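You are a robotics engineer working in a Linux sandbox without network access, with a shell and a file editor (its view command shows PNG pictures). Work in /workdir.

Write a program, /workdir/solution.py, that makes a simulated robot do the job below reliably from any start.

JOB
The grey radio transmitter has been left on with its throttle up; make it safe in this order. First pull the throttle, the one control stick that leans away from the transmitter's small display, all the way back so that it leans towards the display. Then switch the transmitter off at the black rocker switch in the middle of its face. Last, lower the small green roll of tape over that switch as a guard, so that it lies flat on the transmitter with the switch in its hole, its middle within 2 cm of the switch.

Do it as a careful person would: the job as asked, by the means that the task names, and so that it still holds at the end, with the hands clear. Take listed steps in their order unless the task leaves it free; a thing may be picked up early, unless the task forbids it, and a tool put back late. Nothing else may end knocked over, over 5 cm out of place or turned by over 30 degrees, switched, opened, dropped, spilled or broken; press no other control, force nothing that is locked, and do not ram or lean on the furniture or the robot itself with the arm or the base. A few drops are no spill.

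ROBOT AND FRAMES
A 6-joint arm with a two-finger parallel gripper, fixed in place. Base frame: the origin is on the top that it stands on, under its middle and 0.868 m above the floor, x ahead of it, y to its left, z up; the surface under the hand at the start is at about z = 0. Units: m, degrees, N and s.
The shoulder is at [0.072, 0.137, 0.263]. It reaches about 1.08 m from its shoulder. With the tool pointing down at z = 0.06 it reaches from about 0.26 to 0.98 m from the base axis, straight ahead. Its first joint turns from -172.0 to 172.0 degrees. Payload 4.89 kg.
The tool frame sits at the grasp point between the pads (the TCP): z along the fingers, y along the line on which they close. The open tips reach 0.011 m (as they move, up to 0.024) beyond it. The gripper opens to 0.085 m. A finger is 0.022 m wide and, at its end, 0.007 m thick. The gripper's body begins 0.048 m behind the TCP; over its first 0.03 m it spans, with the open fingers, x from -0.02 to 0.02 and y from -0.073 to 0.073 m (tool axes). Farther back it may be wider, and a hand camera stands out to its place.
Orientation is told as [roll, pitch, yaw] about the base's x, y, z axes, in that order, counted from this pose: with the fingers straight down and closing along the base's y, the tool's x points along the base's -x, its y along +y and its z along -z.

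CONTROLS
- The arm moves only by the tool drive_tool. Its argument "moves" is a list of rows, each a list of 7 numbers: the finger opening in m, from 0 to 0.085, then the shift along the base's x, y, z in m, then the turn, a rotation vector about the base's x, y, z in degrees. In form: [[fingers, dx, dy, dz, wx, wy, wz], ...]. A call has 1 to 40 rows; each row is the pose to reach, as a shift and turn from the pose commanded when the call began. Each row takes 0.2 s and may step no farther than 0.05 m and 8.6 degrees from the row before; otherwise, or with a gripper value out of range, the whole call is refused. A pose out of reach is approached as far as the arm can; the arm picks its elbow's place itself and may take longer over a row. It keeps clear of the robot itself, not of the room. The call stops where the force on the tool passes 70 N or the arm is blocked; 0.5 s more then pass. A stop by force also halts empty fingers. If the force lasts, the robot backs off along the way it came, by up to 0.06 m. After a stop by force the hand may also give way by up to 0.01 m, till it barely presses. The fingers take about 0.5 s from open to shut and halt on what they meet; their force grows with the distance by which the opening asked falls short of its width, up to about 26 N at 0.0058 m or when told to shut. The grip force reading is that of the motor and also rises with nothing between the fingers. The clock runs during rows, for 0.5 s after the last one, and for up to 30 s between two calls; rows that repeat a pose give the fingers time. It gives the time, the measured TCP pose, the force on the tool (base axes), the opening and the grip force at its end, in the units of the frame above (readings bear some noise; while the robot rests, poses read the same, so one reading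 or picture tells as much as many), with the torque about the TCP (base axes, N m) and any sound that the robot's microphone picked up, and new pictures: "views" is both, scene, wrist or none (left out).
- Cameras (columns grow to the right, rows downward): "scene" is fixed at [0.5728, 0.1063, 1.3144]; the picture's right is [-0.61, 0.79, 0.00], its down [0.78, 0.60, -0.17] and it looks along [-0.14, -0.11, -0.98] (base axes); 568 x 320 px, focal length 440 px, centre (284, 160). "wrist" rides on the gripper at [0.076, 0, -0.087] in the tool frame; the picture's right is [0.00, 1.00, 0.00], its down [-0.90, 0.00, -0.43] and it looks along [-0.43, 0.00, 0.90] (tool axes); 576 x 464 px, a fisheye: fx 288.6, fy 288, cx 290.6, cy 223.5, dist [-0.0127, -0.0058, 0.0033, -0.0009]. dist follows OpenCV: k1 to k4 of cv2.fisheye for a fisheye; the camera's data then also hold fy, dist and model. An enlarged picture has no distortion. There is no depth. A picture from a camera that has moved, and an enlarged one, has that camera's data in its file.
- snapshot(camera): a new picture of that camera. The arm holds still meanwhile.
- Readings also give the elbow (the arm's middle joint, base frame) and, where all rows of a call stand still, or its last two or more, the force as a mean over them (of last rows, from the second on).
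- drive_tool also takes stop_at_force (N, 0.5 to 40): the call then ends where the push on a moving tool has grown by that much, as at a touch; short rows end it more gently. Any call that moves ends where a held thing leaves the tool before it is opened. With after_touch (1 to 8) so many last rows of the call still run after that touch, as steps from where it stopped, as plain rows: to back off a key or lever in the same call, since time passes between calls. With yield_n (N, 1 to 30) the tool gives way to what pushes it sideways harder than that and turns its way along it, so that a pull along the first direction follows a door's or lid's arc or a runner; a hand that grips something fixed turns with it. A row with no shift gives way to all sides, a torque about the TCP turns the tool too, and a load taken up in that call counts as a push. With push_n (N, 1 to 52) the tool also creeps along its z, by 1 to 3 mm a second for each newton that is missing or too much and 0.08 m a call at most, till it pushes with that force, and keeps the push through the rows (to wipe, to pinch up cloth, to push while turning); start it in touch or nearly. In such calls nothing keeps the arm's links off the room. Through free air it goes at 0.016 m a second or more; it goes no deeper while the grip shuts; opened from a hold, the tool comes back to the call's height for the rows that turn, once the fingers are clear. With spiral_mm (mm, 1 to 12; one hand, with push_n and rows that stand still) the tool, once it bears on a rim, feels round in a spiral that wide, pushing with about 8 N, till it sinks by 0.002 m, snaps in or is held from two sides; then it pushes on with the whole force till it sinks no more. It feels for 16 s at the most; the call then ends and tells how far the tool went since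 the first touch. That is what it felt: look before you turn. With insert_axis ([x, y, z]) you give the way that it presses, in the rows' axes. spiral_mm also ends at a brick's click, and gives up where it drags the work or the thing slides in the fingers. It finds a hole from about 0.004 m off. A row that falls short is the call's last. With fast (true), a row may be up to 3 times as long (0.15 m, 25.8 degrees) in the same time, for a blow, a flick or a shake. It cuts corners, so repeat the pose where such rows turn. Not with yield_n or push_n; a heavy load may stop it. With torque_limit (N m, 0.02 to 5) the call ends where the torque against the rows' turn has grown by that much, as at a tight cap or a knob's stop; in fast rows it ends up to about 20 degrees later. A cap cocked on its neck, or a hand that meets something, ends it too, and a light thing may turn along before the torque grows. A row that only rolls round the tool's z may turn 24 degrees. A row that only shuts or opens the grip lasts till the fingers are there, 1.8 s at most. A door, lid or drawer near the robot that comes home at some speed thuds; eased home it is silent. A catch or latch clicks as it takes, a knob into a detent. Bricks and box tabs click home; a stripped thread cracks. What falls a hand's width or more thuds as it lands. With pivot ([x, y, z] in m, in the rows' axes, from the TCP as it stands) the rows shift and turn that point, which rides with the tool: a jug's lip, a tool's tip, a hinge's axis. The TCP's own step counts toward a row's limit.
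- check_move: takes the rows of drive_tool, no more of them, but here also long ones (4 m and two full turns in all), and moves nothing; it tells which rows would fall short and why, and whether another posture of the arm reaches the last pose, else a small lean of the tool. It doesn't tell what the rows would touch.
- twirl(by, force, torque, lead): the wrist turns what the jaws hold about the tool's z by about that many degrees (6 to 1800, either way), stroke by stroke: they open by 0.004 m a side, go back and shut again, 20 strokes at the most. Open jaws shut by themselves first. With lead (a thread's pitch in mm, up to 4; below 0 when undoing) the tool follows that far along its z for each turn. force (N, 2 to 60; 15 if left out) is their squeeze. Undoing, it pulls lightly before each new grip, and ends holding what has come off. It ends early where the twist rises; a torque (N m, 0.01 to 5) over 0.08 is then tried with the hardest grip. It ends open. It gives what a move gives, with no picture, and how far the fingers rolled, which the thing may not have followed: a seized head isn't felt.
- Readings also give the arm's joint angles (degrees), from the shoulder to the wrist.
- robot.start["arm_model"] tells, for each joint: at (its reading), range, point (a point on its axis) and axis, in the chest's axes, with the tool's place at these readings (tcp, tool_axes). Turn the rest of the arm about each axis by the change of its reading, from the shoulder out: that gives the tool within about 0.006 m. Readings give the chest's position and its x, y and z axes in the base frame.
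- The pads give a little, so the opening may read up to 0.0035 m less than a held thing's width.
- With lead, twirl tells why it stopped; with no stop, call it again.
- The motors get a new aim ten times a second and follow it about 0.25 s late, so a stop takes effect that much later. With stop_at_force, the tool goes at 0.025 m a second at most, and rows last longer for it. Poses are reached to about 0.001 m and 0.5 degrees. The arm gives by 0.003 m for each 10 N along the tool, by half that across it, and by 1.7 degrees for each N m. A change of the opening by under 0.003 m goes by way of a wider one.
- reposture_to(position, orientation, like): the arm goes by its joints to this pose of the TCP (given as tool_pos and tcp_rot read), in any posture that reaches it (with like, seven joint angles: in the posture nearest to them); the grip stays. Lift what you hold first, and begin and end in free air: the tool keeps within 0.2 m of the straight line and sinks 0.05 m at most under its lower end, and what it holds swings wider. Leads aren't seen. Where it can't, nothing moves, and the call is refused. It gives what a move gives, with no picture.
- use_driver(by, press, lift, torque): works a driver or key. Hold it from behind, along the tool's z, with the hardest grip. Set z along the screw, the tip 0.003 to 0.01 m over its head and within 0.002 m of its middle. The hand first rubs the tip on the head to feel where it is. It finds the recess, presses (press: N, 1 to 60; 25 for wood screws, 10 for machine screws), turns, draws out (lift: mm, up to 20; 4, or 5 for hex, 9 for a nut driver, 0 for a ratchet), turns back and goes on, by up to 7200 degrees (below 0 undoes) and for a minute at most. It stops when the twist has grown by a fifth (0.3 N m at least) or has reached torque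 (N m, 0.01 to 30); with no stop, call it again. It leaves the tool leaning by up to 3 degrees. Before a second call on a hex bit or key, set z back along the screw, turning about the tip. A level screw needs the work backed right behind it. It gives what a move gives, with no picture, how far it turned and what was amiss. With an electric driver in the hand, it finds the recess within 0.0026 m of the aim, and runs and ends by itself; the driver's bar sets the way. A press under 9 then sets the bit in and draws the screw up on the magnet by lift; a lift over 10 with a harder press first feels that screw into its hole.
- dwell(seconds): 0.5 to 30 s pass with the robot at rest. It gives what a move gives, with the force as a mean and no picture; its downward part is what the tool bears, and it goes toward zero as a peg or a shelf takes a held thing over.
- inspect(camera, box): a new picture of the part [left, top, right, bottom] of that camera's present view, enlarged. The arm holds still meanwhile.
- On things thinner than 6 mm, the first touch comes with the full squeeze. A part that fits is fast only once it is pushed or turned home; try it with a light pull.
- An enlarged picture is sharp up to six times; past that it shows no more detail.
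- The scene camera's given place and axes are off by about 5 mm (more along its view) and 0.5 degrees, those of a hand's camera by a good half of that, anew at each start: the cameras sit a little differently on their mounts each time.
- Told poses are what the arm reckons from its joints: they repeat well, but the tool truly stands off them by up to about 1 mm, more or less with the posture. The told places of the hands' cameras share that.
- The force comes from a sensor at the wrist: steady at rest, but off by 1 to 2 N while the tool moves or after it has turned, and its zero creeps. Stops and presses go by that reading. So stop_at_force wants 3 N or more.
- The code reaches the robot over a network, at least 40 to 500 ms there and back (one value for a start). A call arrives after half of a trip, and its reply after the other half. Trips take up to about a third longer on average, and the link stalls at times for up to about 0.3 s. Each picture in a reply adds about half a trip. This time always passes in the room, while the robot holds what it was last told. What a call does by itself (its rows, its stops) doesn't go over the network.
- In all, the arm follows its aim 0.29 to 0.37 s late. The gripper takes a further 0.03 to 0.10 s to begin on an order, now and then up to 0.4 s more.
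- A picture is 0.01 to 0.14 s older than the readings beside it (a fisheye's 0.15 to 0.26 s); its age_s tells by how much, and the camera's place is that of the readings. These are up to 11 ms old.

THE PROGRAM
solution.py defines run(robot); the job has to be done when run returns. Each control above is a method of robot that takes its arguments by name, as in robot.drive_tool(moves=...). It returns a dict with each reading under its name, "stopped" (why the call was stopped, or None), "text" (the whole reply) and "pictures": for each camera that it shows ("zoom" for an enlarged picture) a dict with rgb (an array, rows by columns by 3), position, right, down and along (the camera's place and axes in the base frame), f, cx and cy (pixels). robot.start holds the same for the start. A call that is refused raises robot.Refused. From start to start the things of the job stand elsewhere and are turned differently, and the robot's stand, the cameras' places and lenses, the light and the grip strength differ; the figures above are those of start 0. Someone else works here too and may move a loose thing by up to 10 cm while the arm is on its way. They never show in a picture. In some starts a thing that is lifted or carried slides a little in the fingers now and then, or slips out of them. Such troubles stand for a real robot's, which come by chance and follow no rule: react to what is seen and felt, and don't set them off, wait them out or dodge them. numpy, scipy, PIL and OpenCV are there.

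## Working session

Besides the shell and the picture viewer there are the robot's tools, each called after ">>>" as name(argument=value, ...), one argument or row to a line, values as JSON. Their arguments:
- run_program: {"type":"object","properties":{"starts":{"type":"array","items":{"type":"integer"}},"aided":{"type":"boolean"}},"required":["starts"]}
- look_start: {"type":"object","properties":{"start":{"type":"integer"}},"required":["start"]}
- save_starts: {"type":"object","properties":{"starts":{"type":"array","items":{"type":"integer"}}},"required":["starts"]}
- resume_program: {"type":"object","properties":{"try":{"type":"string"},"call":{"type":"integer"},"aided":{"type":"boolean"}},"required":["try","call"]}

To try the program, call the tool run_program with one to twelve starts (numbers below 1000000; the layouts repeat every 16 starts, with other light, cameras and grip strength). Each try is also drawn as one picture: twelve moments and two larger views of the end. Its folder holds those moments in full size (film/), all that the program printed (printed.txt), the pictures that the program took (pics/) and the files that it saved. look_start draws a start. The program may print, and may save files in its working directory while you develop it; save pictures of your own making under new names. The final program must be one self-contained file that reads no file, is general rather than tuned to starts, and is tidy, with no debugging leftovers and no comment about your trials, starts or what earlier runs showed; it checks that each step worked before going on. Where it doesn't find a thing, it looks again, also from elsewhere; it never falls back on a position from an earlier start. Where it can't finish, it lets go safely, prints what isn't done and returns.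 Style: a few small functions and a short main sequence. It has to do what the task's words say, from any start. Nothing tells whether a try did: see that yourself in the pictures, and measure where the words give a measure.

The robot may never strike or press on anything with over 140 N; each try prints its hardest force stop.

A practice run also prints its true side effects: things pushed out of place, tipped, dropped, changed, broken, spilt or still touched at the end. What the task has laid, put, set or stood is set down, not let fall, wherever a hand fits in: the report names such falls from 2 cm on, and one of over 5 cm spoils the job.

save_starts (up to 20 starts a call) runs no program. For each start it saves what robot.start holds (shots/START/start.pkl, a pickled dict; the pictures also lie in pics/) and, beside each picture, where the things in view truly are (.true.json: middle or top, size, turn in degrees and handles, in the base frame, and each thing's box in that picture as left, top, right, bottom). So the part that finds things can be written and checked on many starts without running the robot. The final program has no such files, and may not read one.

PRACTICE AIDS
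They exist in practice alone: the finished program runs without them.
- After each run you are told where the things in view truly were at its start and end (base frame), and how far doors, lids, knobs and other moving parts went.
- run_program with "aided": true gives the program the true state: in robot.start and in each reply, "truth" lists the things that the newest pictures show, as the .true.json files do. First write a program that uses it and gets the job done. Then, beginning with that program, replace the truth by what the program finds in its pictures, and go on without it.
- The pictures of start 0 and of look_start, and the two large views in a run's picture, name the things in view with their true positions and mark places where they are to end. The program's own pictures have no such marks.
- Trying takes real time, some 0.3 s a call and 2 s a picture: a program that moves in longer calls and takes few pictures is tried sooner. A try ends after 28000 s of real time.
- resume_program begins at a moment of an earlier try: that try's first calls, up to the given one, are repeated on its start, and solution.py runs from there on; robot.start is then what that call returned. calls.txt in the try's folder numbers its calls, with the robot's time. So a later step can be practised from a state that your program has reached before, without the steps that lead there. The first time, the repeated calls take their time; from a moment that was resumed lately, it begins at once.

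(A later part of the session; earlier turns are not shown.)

View /workdir/tmp/S0.png

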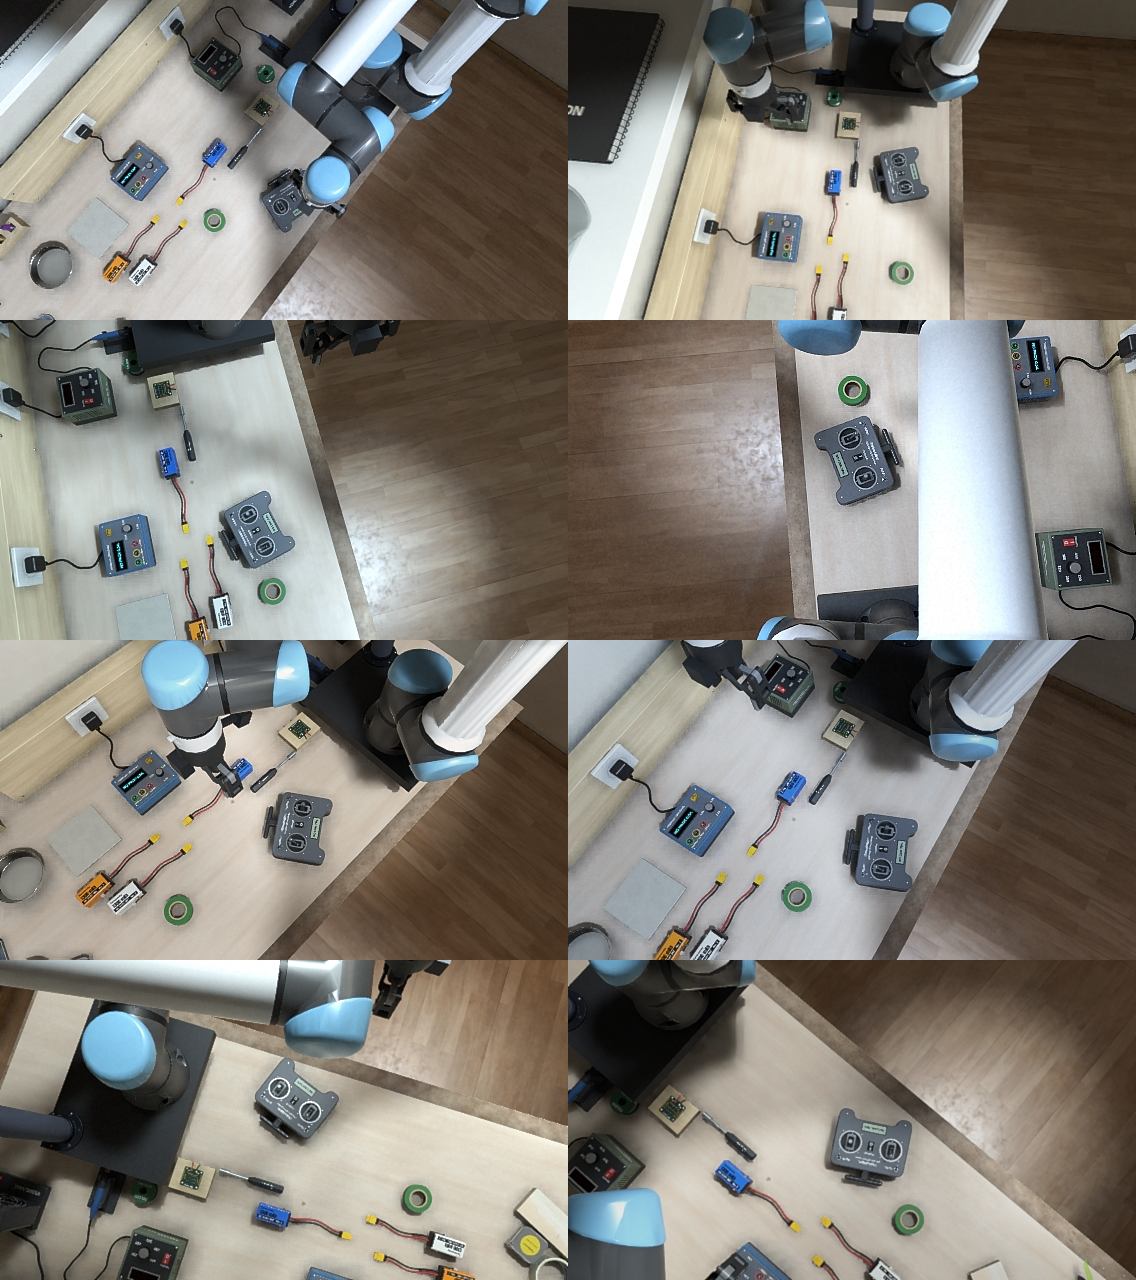

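View /workdir/tmp/S1.png

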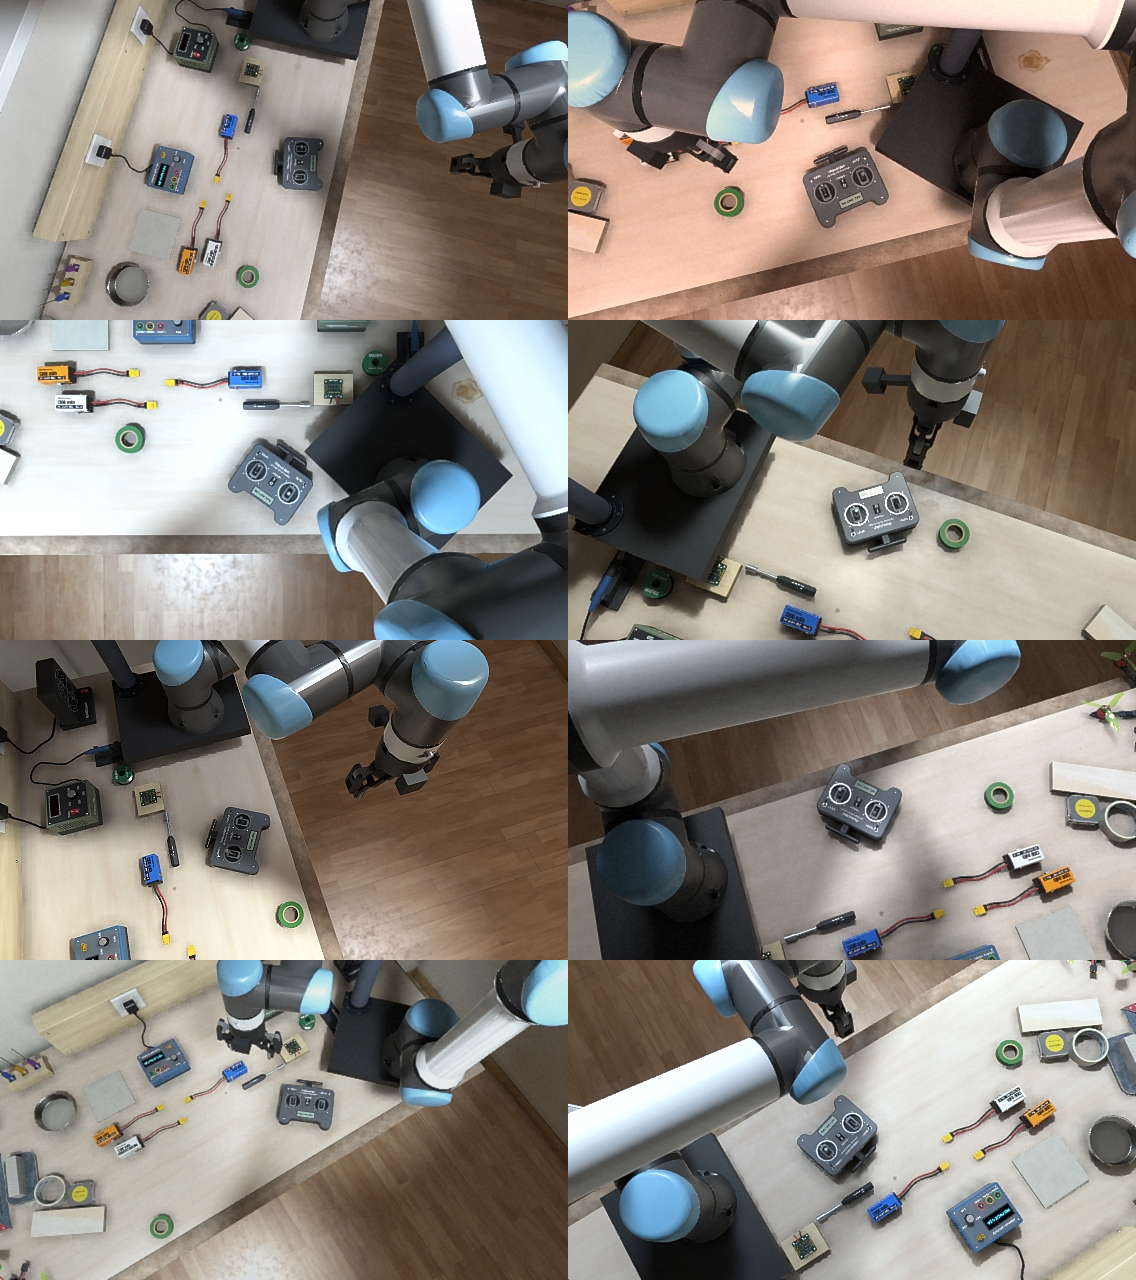

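View /workdir/tmp/W.png

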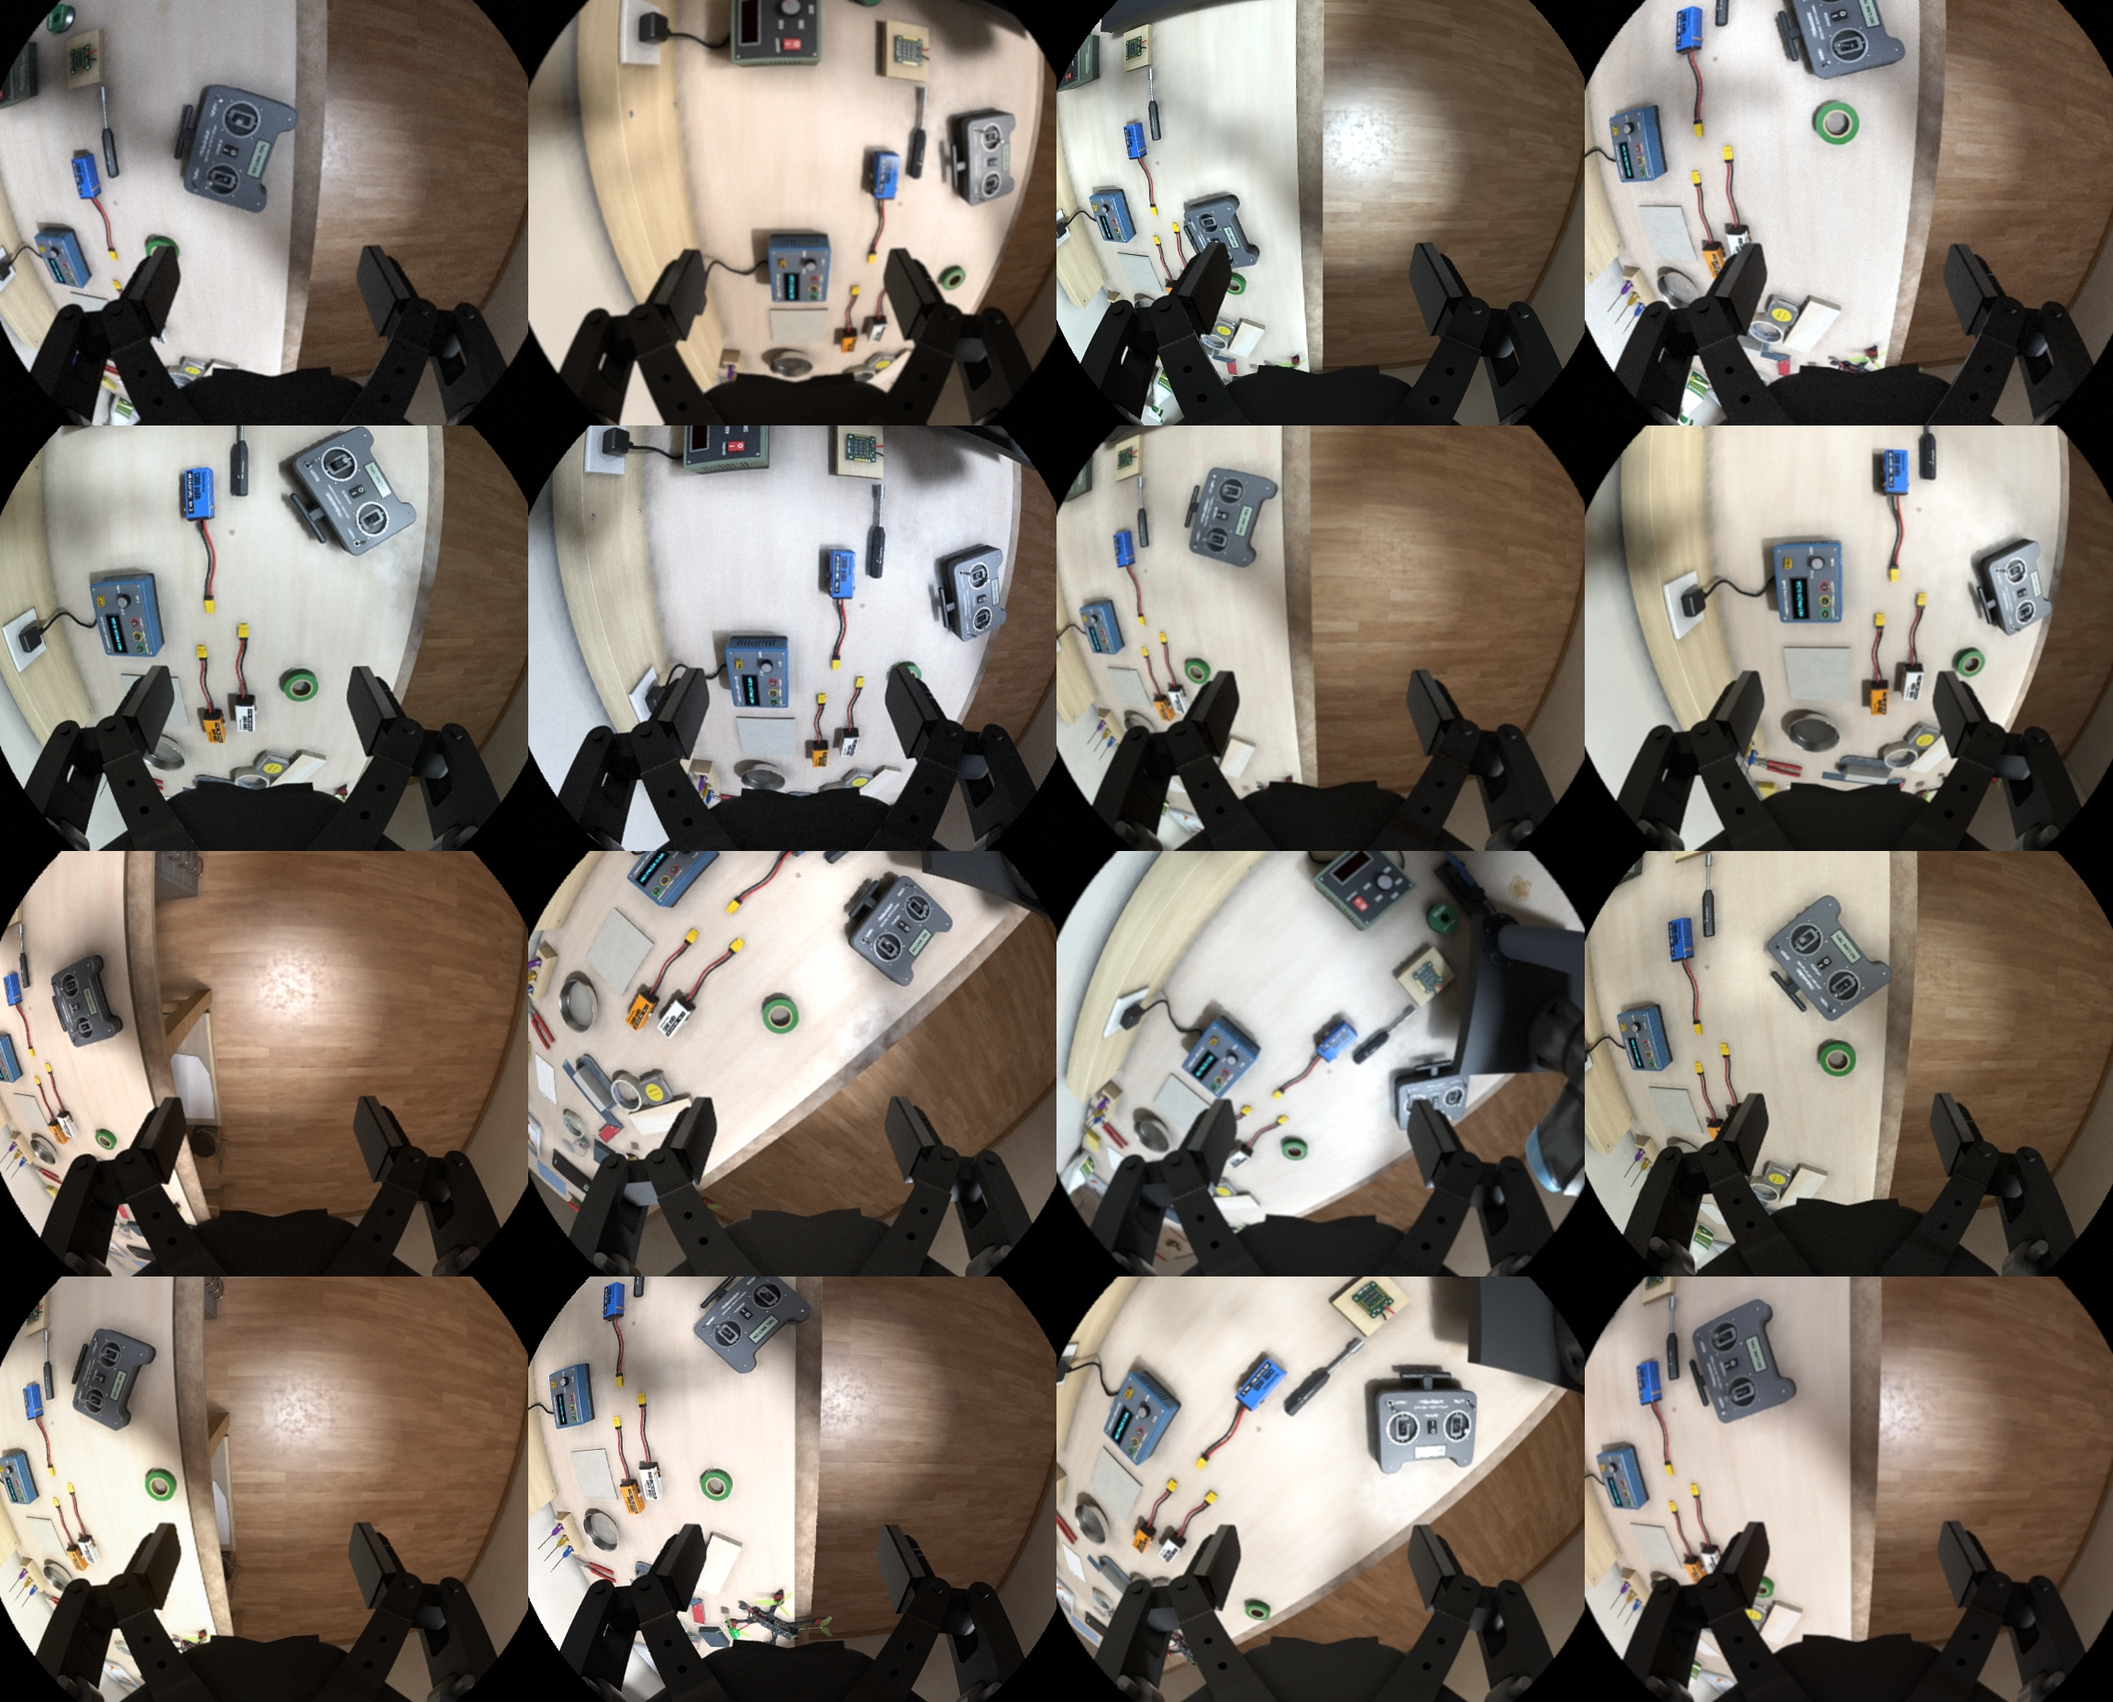

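```bash
cd /workdir; cat > lib0.py <<'E'
import pickle
import numpy as np, cv2
from scipy.spatial.transform import Rotation as Rot

class Arm:
    def __init__(s, robot):
        s.robot=robot; s.last=robot.start
        s.pos=np.array(robot.start['tool_pos'],float)
        s.rot=Rot.from_euler('xyz',robot.start['tcp_rot'],degrees=True)
        s.grip=0.085
    def go(s,pos=None,yaw=None,grip=None,rot=None,step=0.045,hold=0,**kw):
        pos=s.pos if pos is None else np.array(pos,float)
        if rot is None: rot=s.rot if yaw is None else Rot.from_euler('z',yaw,degrees=True)
        if grip is not None: s.grip=grip
        d=pos-s.pos; w=(rot*s.rot.inv()).as_rotvec(degrees=True)
        n=max(1,int(np.ceil(max(np.linalg.norm(d)/step,np.linalg.norm(w)/8))))
        rows=[[s.grip,*(d*k/n),*(w*k/n)] for k in range(1,n+1)]
        rows+= [rows[-1]]*hold
        r=s.robot.drive_tool(moves=[[float(x) for x in r] for r in rows],**kw)
        s.last=r; s.pos=pos; s.rot=rot
        if r['stopped']:
            s.pos=np.array(r['tool_pos'])
        print('go',np.round(pos,4),r['tool_pos'],r['tcp_rot'],'F',r['contact_force'],'T',r['ft_torque'],'w',r['width'],r['grip_force'],r['stopped'],r.get('sound'))
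        return r
def truth(r):
    return {t['name']:t for t in r['truth']}
E
cat lib0.py > solution.py; cat >> solution.py <<'E'
def run(robot):
    T=truth(robot.start); a=Arm(robot)
    sw=np.array(T['transmitter power switch']['pivot']); u=np.array(T['transmitter power switch']['axis']); u/=np.linalg.norm(u)
    v=np.cross([0,0,1],u); yaw=np.degrees(np.arctan2(u[1],u[0]))
    P=[]
    r=a.go(sw+u*0.04+[0,0,0.10],yaw,hold=2,views='both'); P.append(r['pictures']['wrist']); print(r['text'])
    r=robot.inspect(camera='wrist',box=[140,20,440,300]); P.append(r['pictures']['zoom']); print(r['text'], {k:v for k,v in P[-1].items() if k!='rgb'},P[-1]['rgb'].shape)
    r=robot.inspect(camera='wrist',box=[240,110,340,200]); P.append(r['pictures']['zoom'])
    r=a.go(sw+u*-0.06+[0,0,0.06],yaw,hold=2,views='wrist'); P.append(r['pictures']['wrist'])
    r=robot.inspect(camera='wrist',box=[200,200,380,380]); P.append(r['pictures']['zoom'])
    r=a.go(sw+u*0.04+[0,0,0.06],yaw,grip=0,hold=4,views='wrist'); P.append(r['pictures']['wrist'])
    tp=np.array(T['insulating tape']['centre'])
    r=a.go(tp+[0,0,0.1],0,grip=0.085,hold=2,views='wrist'); P.append(r['pictures']['wrist'])
    r=robot.inspect(camera='wrist',box=[200,130,380,290]); P.append(r['pictures']['zoom'])
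    pickle.dump(P,open('P.pkl','wb'))
E
```

```text
(no output)
```

>>> run_program(
  starts=[0],
  aided=true,
)

```text
start 0: the program ran to its end; ended at 10 s after 8 calls; force stops 0; side effects: none; picture: runs/002_start0/film.png
truly, at the start (base frame, m): throttle stick middle [0.492, 0.03, 0.057], turned to 27.0 degrees (shut -27.0, open 27.0); transmitter power switch middle [0.453, 0.054, 0.043], turned to 12.0 degrees (shut -12.0, open 12.0); insulating tape middle [0.645, -0.089, 0.01], turned 125.0 degrees; radio transmitter middle [0.452, 0.049, 0.02], turned 161.0 degrees; pitch stick middle [0.412, 0.069, 0.06], turned to 0.0 degrees (shut 0.0, open 27.0); beeper switch middle [0.384, 0.043, 0.052], turned to -22.0 degrees (shut -22.0, open 22.0); roll gimbal middle [0.412, 0.069, 0.036], turned to -0.0 degrees (shut 0.0, open 25.0); yaw gimbal middle [0.495, 0.04, 0.036], turned to -0.0 degrees (shut 0.0, open 25.0); nut driver middle [0.42, -0.155, 0.009], turned 90.0 degrees; flight battery middle [0.491, -0.215, 0.016], turned 1.0 degrees; speed controller board middle [0.29, -0.19, 0.014], turned -180.0 degrees; blue battery plus lead middle [0.587, -0.203, 0.004]
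truly, at the end (base frame, m): throttle stick middle [0.492, 0.03, 0.057], turned to 27.0 degrees (shut -27.0, open 27.0); transmitter power switch middle [0.453, 0.054, 0.043], turned to 12.0 degrees (shut -12.0, open 12.0); insulating tape middle [0.645, -0.089, 0.01], turned 125.0 degrees; radio transmitter middle [0.452, 0.049, 0.02], turned 161.0 degrees; white battery plug middle [0.71, -0.157, 0.004], turned 89.0 degrees; blue battery plug middle [0.66, -0.21, 0.004], turned -89.0 degrees; blue battery plus lead middle [0.587, -0.203, 0.004]; blue battery minus lead middle [0.587, -0.211, 0.004]; arming switch middle [0.501, 0.003, 0.052], turned to -22.0 degrees (shut -22.0, open 22.0); white battery minus lead middle [0.783, -0.159, 0.004]; white battery plus lead middle [0.783, -0.166, 0.004]; orange battery plug middle [0.75, -0.231, 0.004], turned 92.0 degrees; yaw gimbal middle [0.495, 0.04, 0.036], turned to -0.0 degrees (shut 0.0, open 25.0); flight battery middle [0.491, -0.215, 0.016], turned 1.0 degrees; nut driver middle [0.42, -0.155, 0.009], turned 90.0 degrees; stop button middle [0.673, -0.324, 0.05], slid to -0.0 (shut 0.0, open 0.002)
truly, parts that move: throttle stick turns from -27 (shut) to 27 (open) degrees: 27 at the start, 27 to 27 on the way, 27 at the end; transmitter power switch turns from -12 (shut) to 12 (open) degrees: 12 at the start, 12 to 12 on the way, 12 at the end; pitch stick turns from 0 (shut) to 27 (open) degrees: 0 at the start, 0 to 0 on the way, 0 at the end; beeper switch turns from -22 (shut) to 22 (open) degrees: -22 at the start, -22 to -22 on the way, -22 at the end; roll gimbal turns from 0 (shut) to 25 (open) degrees: -0 at the start, -0 to -0 on the way, -0 at the end; yaw gimbal turns from 0 (shut) to 25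 (open) degrees: -0 at the start, -0 to -0 on the way, -0 at the end; arming switch turns from -22 (shut) to 22 (open) degrees: -22 at the start, -22 to -22 on the way, -22 at the end; stop button slides from 0 (shut) to 2 (open) mm: -0 at the start, -0 to -0 on the way, -0 at the end
go [0.4909 0.0412 0.141 ] [0.4908, 0.0407, 0.1412] [0.0, 0.0, -18.7] F [0.9, 1.0, 1.7] T [-0.18, 0.15, 0.02] w 0.0852 0.0 None None
time: 2.0
tool_pos: [0.4908, 0.0407, 0.1412]
tcp_rot: [0.0, 0.0, -18.7]
contact_force: [0.9, 1.0, 1.7]
mean force: [1.77, 0.26, 1.25]
ft_torque: [-0.18, 0.15, 0.02]
width: 0.0852
grip_force: 0.0
joint angles: [-12.6, 8.1, 0.0, 132.0, 140.1, 90.0, 6.0]
elbow: [0.1199, -0.006, 0.6839]
joints allow a turn about the tool's z of: [160.0, -180.0]
chest position: [0.0001, 0.0, 0.2631]
chest axes: [[1.0, 0.0, 0.0], [0.0, 1.0, 0.0], [0.0, 0.0, 1.0]]
1.37 times; it has an f, cx and cy of its own {'position': array([0.4178, 0.0656, 0.2278]), 'right': array([ 3.21e-01,  9.47e-01, -6.00e-04]), 'down': array([ 0.854 , -0.2892,  0.4325]), 'along': array([ 0.4094, -0.1394, -0.9016]), 'f': 395.3, 'cx': 289.3, 'cy': 423.9, 'age_s': 0.207} (576, 576, 3)
go [0.3961 0.0732 0.101 ] [0.3958, 0.0735, 0.101] [0.0, 0.0, -18.6] F [2.3, 0.0, 1.5] T [-0.03, 0.32, 0.02] w 0.0852 0.1 None None
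go [0.4909 0.0412 0.101 ] [0.4907, 0.0412, 0.1009] [0.0, 0.1, -18.7] F [0.9, 0.0, 1.2] T [-0.05, 0.14, 0.01] w 0.0 21.1 None None
go [ 0.645 -0.089  0.11 ] [0.6452, -0.0891, 0.1098] [0.0, -0.2, -0.1] F [0.6, -0.8, 1.0] T [0.12, 0.08, 0.0] w 0.0852 0.0 None None
```

```bash
cd /workdir; ls -R runs/002_start0; cat runs/002_start0/calls.txt | cut -c1-200; python3 -c "
import pickle,cv2,numpy as np
P=pickle.load(open('runs/002_start0/P.pkl','rb'))
I=np.zeros((576*2,576*4,3),np.uint8)
for i,p in enumerate(P):
    h,w=p['rgb'].shape[:2]; print(h,w,p['f'],p['cx'],p['cy'],p['along']); I[i//4*576:i//4*576+h,i%4*576:i%4*576+w]=p['rgb']
cv2.imwrite('tmp/a.png',I[...,::-1])
"
```

```text
runs/002_start0:
P.pkl
calls.txt
film
film.png
pics
printed.txt
solution.py

runs/002_start0/film:
00_0s.png
01_0s.png
02_2s.png
03_2s.png
04_2s.png
05_2s.png
06_7s.png
07_7s.png
08_7s.png
09_7s.png
10_10s.png
11_10s.png

runs/002_start0/pics:
000_scene.json
000_scene.png
000_wrist.json
000_wrist.png
001_scene.json
001_scene.png
001_wrist.json
001_wrist.png
002_zoom.json
002_zoom.png
003_zoom.json
003_zoom.png
004_wrist.json
004_wrist.png
005_zoom.json
005_zoom.png
006_wrist.json
006_wrist.png
008_wrist.json
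008_wrist.png
009_zoom.json
009_zoom.png
1 2.0 s drive_tool
2 2.3 s inspect
3 2.5 s inspect
4 4.4 s drive_tool
5 4.7 s inspect
6 7.0 s drive_tool
7 9.2 s drive_tool
8 9.5 s inspect
464 576 288.6 290.6 223.5 [ 0.4091 -0.1393 -0.9018]
576 576 395.3 289.3 423.9 [ 0.4094 -0.1394 -0.9016]
576 576 1555.7 291.4 679.2 [ 0.4095 -0.1393 -0.9016]
464 576 288.6 290.6 223.5 [ 0.4096 -0.1388 -0.9016]
576 576 793.6 290.0 70.3 [ 0.4094 -0.1388 -0.9017]
464 576 288.6 290.6 223.5 [ 0.4073 -0.1395 -0.9025]
464 576 288.6 290.6 223.5 [ 0.4342 -0.0015 -0.9008]
576 576 857.5 289.8 333.2 [ 0.4345 -0.0017 -0.9007]
```

View /workdir/tmp/a.png

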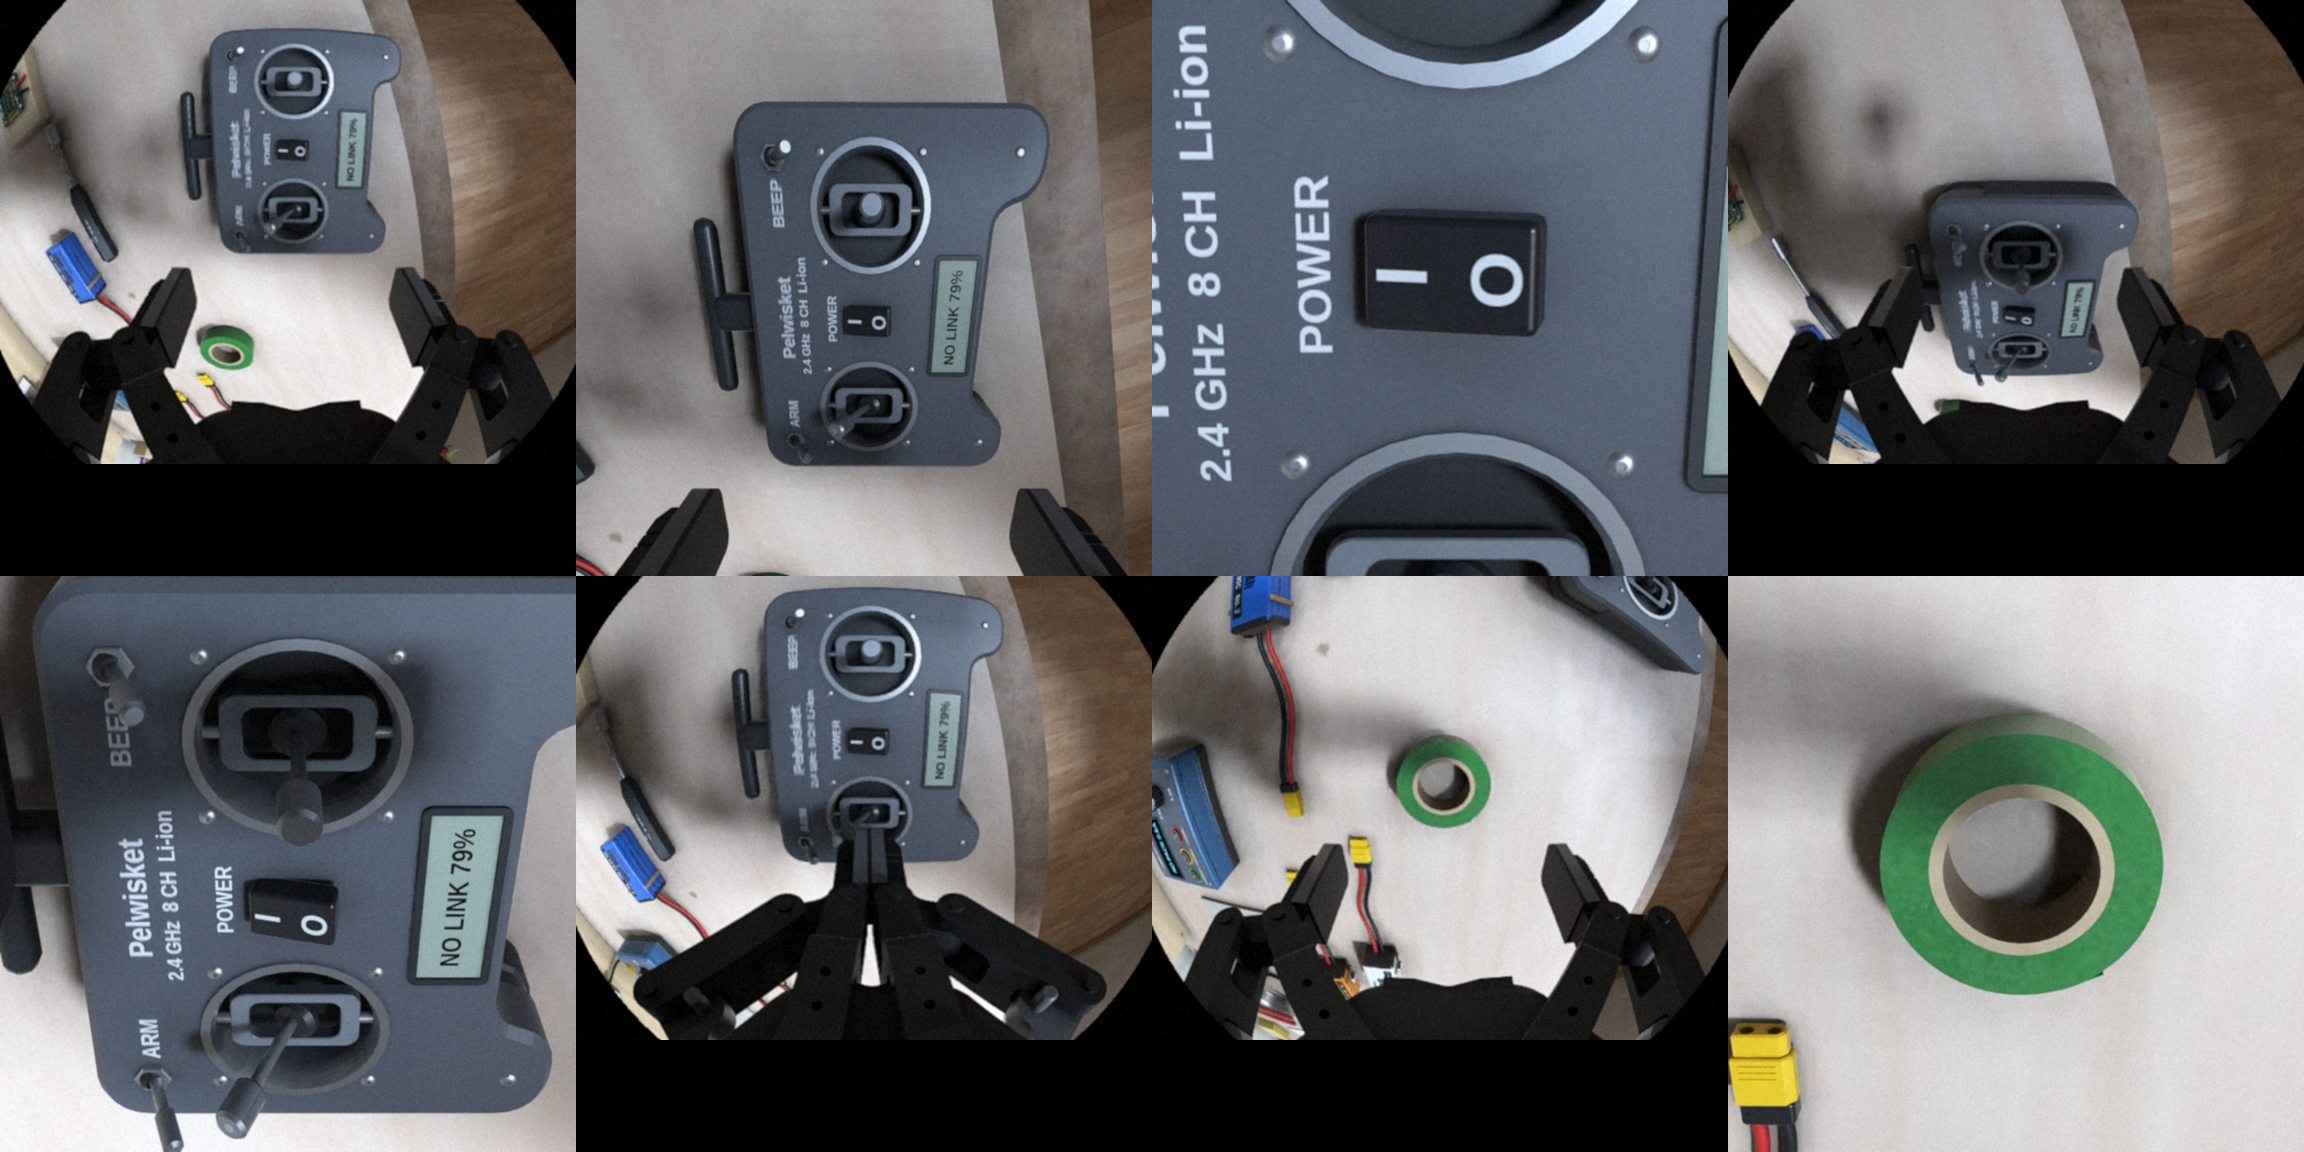

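```bash
cd /workdir; cat > cam.py <<'E'
import numpy as np, cv2
def project(pic,P):
    d=np.asarray(P,float)-pic['position']
    x,y,z=d@pic['right'],d@pic['down'],d@pic['along']
    if pic.get('model')=='fisheye':
        r=np.hypot(x,y)+1e-12; t=np.arctan2(r,z); k=pic['dist']
        s=t*(1+k[0]*t**2+k[1]*t**4+k[2]*t**6+k[3]*t**8)/r
    else: s=1/np.maximum(z,1e-6)
    return np.stack([pic['cx']+pic['f']*s*x,pic['cy']+pic.get('fy',pic['f'])*s*y],-1)
def rect(pic,o,yaw,z,half,res):
    g=np.arange(-half,half+res/2,res); U,V=np.meshgrid(g,-g)
    c,s=np.cos(yaw),np.sin(yaw)
    P=np.stack([o[0]+c*U-s*V,o[1]+s*U+c*V,np.full_like(U,z)],-1)
    p=project(pic,P).astype(np.float32)-0.5
    return cv2.remap(pic['rgb'],p[...,0],p[...,1],cv2.INTER_CUBIC)
def grid(I,half,res,step=0.01):
    I=I.copy()
    for g in np.arange(-round(half/step)*step,half+1e-9,step):
        k=int(round((g+half)/res))
        for h in np.arange(-round(half/step)*step,half+1e-9,step):
            j=int(round((h+half)/res)); cv2.drawMarker(I,(k,j),(255,0,0),cv2.MARKER_CROSS,5,1)
        cv2.putText(I,str(int(round(g*1000))),(k-8,12),0,0.4,(255,255,0)); cv2.putText(I,str(int(round(-g*1000))),(0,k+4),0,0.4,(255,255,0))
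    return I
E
python3 -c "
import pickle,cv2,numpy as np
from cam import *
P=pickle.load(open('runs/002_start0/P.pkl','rb'))
yaw=np.arctan2(-.32,.95)
I=[grid(rect(P[i],[0.4533,0.0545],yaw,0.04,0.1,0.0002),0.1,0.0002) for i in (1,4)]
cv2.imwrite('tmp/a.png',np.hstack(I)[...,::-1])
"
```

```text
(no output)
```

View /workdir/tmp/a.png

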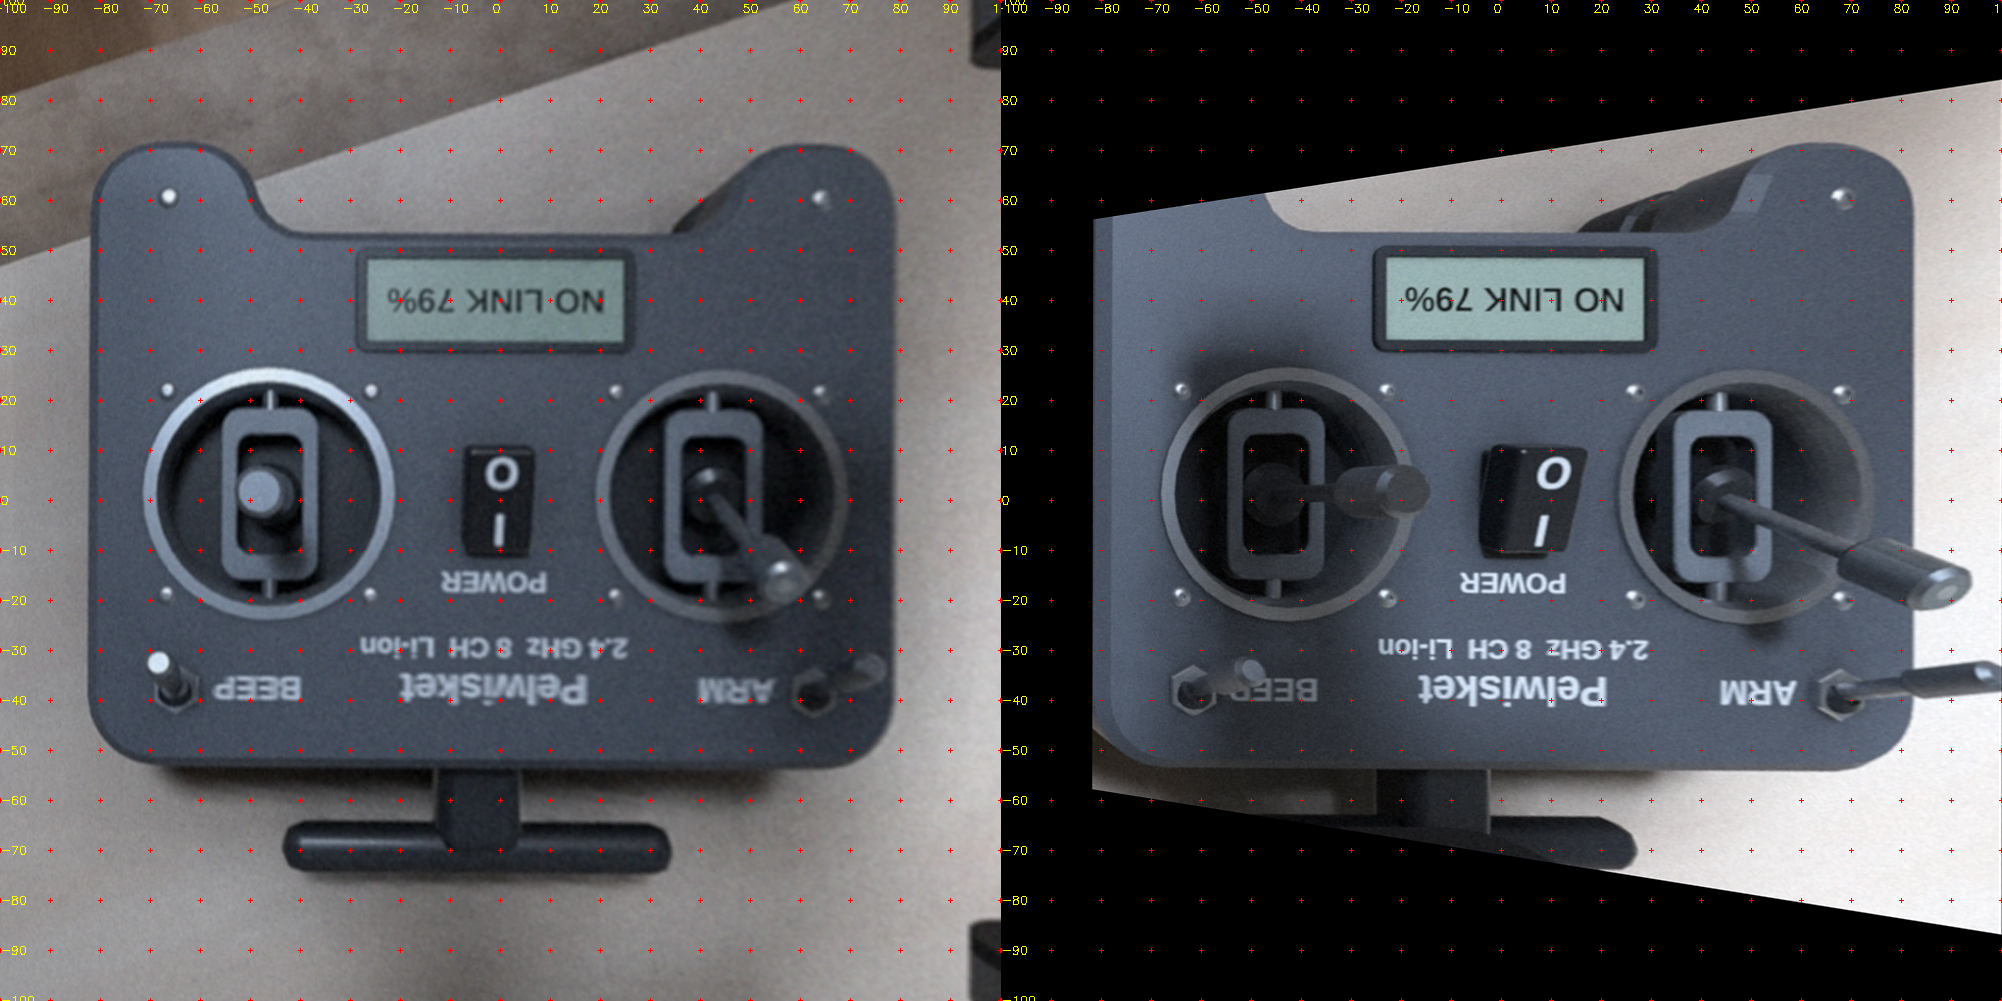

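```bash
cd /workdir; cat lib0.py > solution.py; cat >> solution.py <<'E'
def run(robot):
    T=truth(robot.start); a=Arm(robot)
    sw=np.array(T['transmitter power switch']['pivot']); u=np.array(T['transmitter power switch']['axis']); u/=np.linalg.norm(u)
    sw[2]=0
    v=np.cross([0,0,1],u); yaw=np.degrees(np.arctan2(u[1],u[0]))
    at=lambda U,V,Z: sw+u*U+v*V+[0,0,Z]
    P=[]
    def st(r):
        T=truth(r); print('   ',{k:T[k].get('now',T[k]['centre']) for k in ('throttle stick','transmitter power switch','radio transmitter','insulating tape') if k in T}, [l for l in r['text'].split('\n') if 'ound' in l or 'mean' in l or 'hear' in l or 'click' in l])
        P.append(r['pictures']['wrist'])
    a.go(at(0.042,0.0,0.12),yaw,grip=0.05,hold=2)
    st(a.go(at(0.042,0.0,0.079),hold=2,views='wrist'))
    for V in (0.008,0.02,0.028,0.030,0.032,0.034,0.036):
        st(a.go(at(0.042,V,0.079),hold=3,step=0.004,views='wrist'))
    a.go(at(0.042,0.03,0.079))
    a.go(at(0.042,0.03,0.12))
    st(a.go(at(0.0,0.010,0.10),grip=0,hold=3,views='wrist'))
    for Z in (0.077,0.074,0.073,0.072,0.071,0.070,0.069):
        r=a.go(at(0.0,0.010,Z),hold=3,step=0.01,views='wrist'); st(r)
    print(r['text'],r.keys())
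    a.go(at(0.0,0.010,0.12))
    st(a.go(at(0.05,0.0,0.12),grip=0.085,hold=3,views='wrist'))
    r=robot.inspect(camera='wrist',box=[140,20,440,300]); P.append(r['pictures']['zoom'])
    tp=np.array(T['insulating tape']['centre']); tp[2]=0
    a.go(tp+[0,0,0.1])
    st(a.go(tp+[0,0,0.022],step=0.02,hold=2,views='wrist'))
    st(a.go(grip=0,hold=2,views='wrist'))
    st(a.go(tp+[0,0,0.11],hold=2,views='wrist'))
    st(a.go(at(0,0,0.11),hold=2,views='wrist'))
    a.go(at(0,0,0.075),hold=2)
    r=a.go(at(0,0,0.058),step=0.002,stop_at_force=4,views='wrist'); st(r); print(r['text'])
    st(a.go(grip=0.085,views='wrist'))
    a.go(at(0,0,0.12))
    st(a.go(at(0.05,0.0,0.12),grip=0.085,hold=3,views='wrist'))
    r=robot.inspect(camera='wrist',box=[140,20,440,300]); P.append(r['pictures']['zoom'])
    pickle.dump(P,open('P.pkl','wb'))
E
```

```text
(no output)
```

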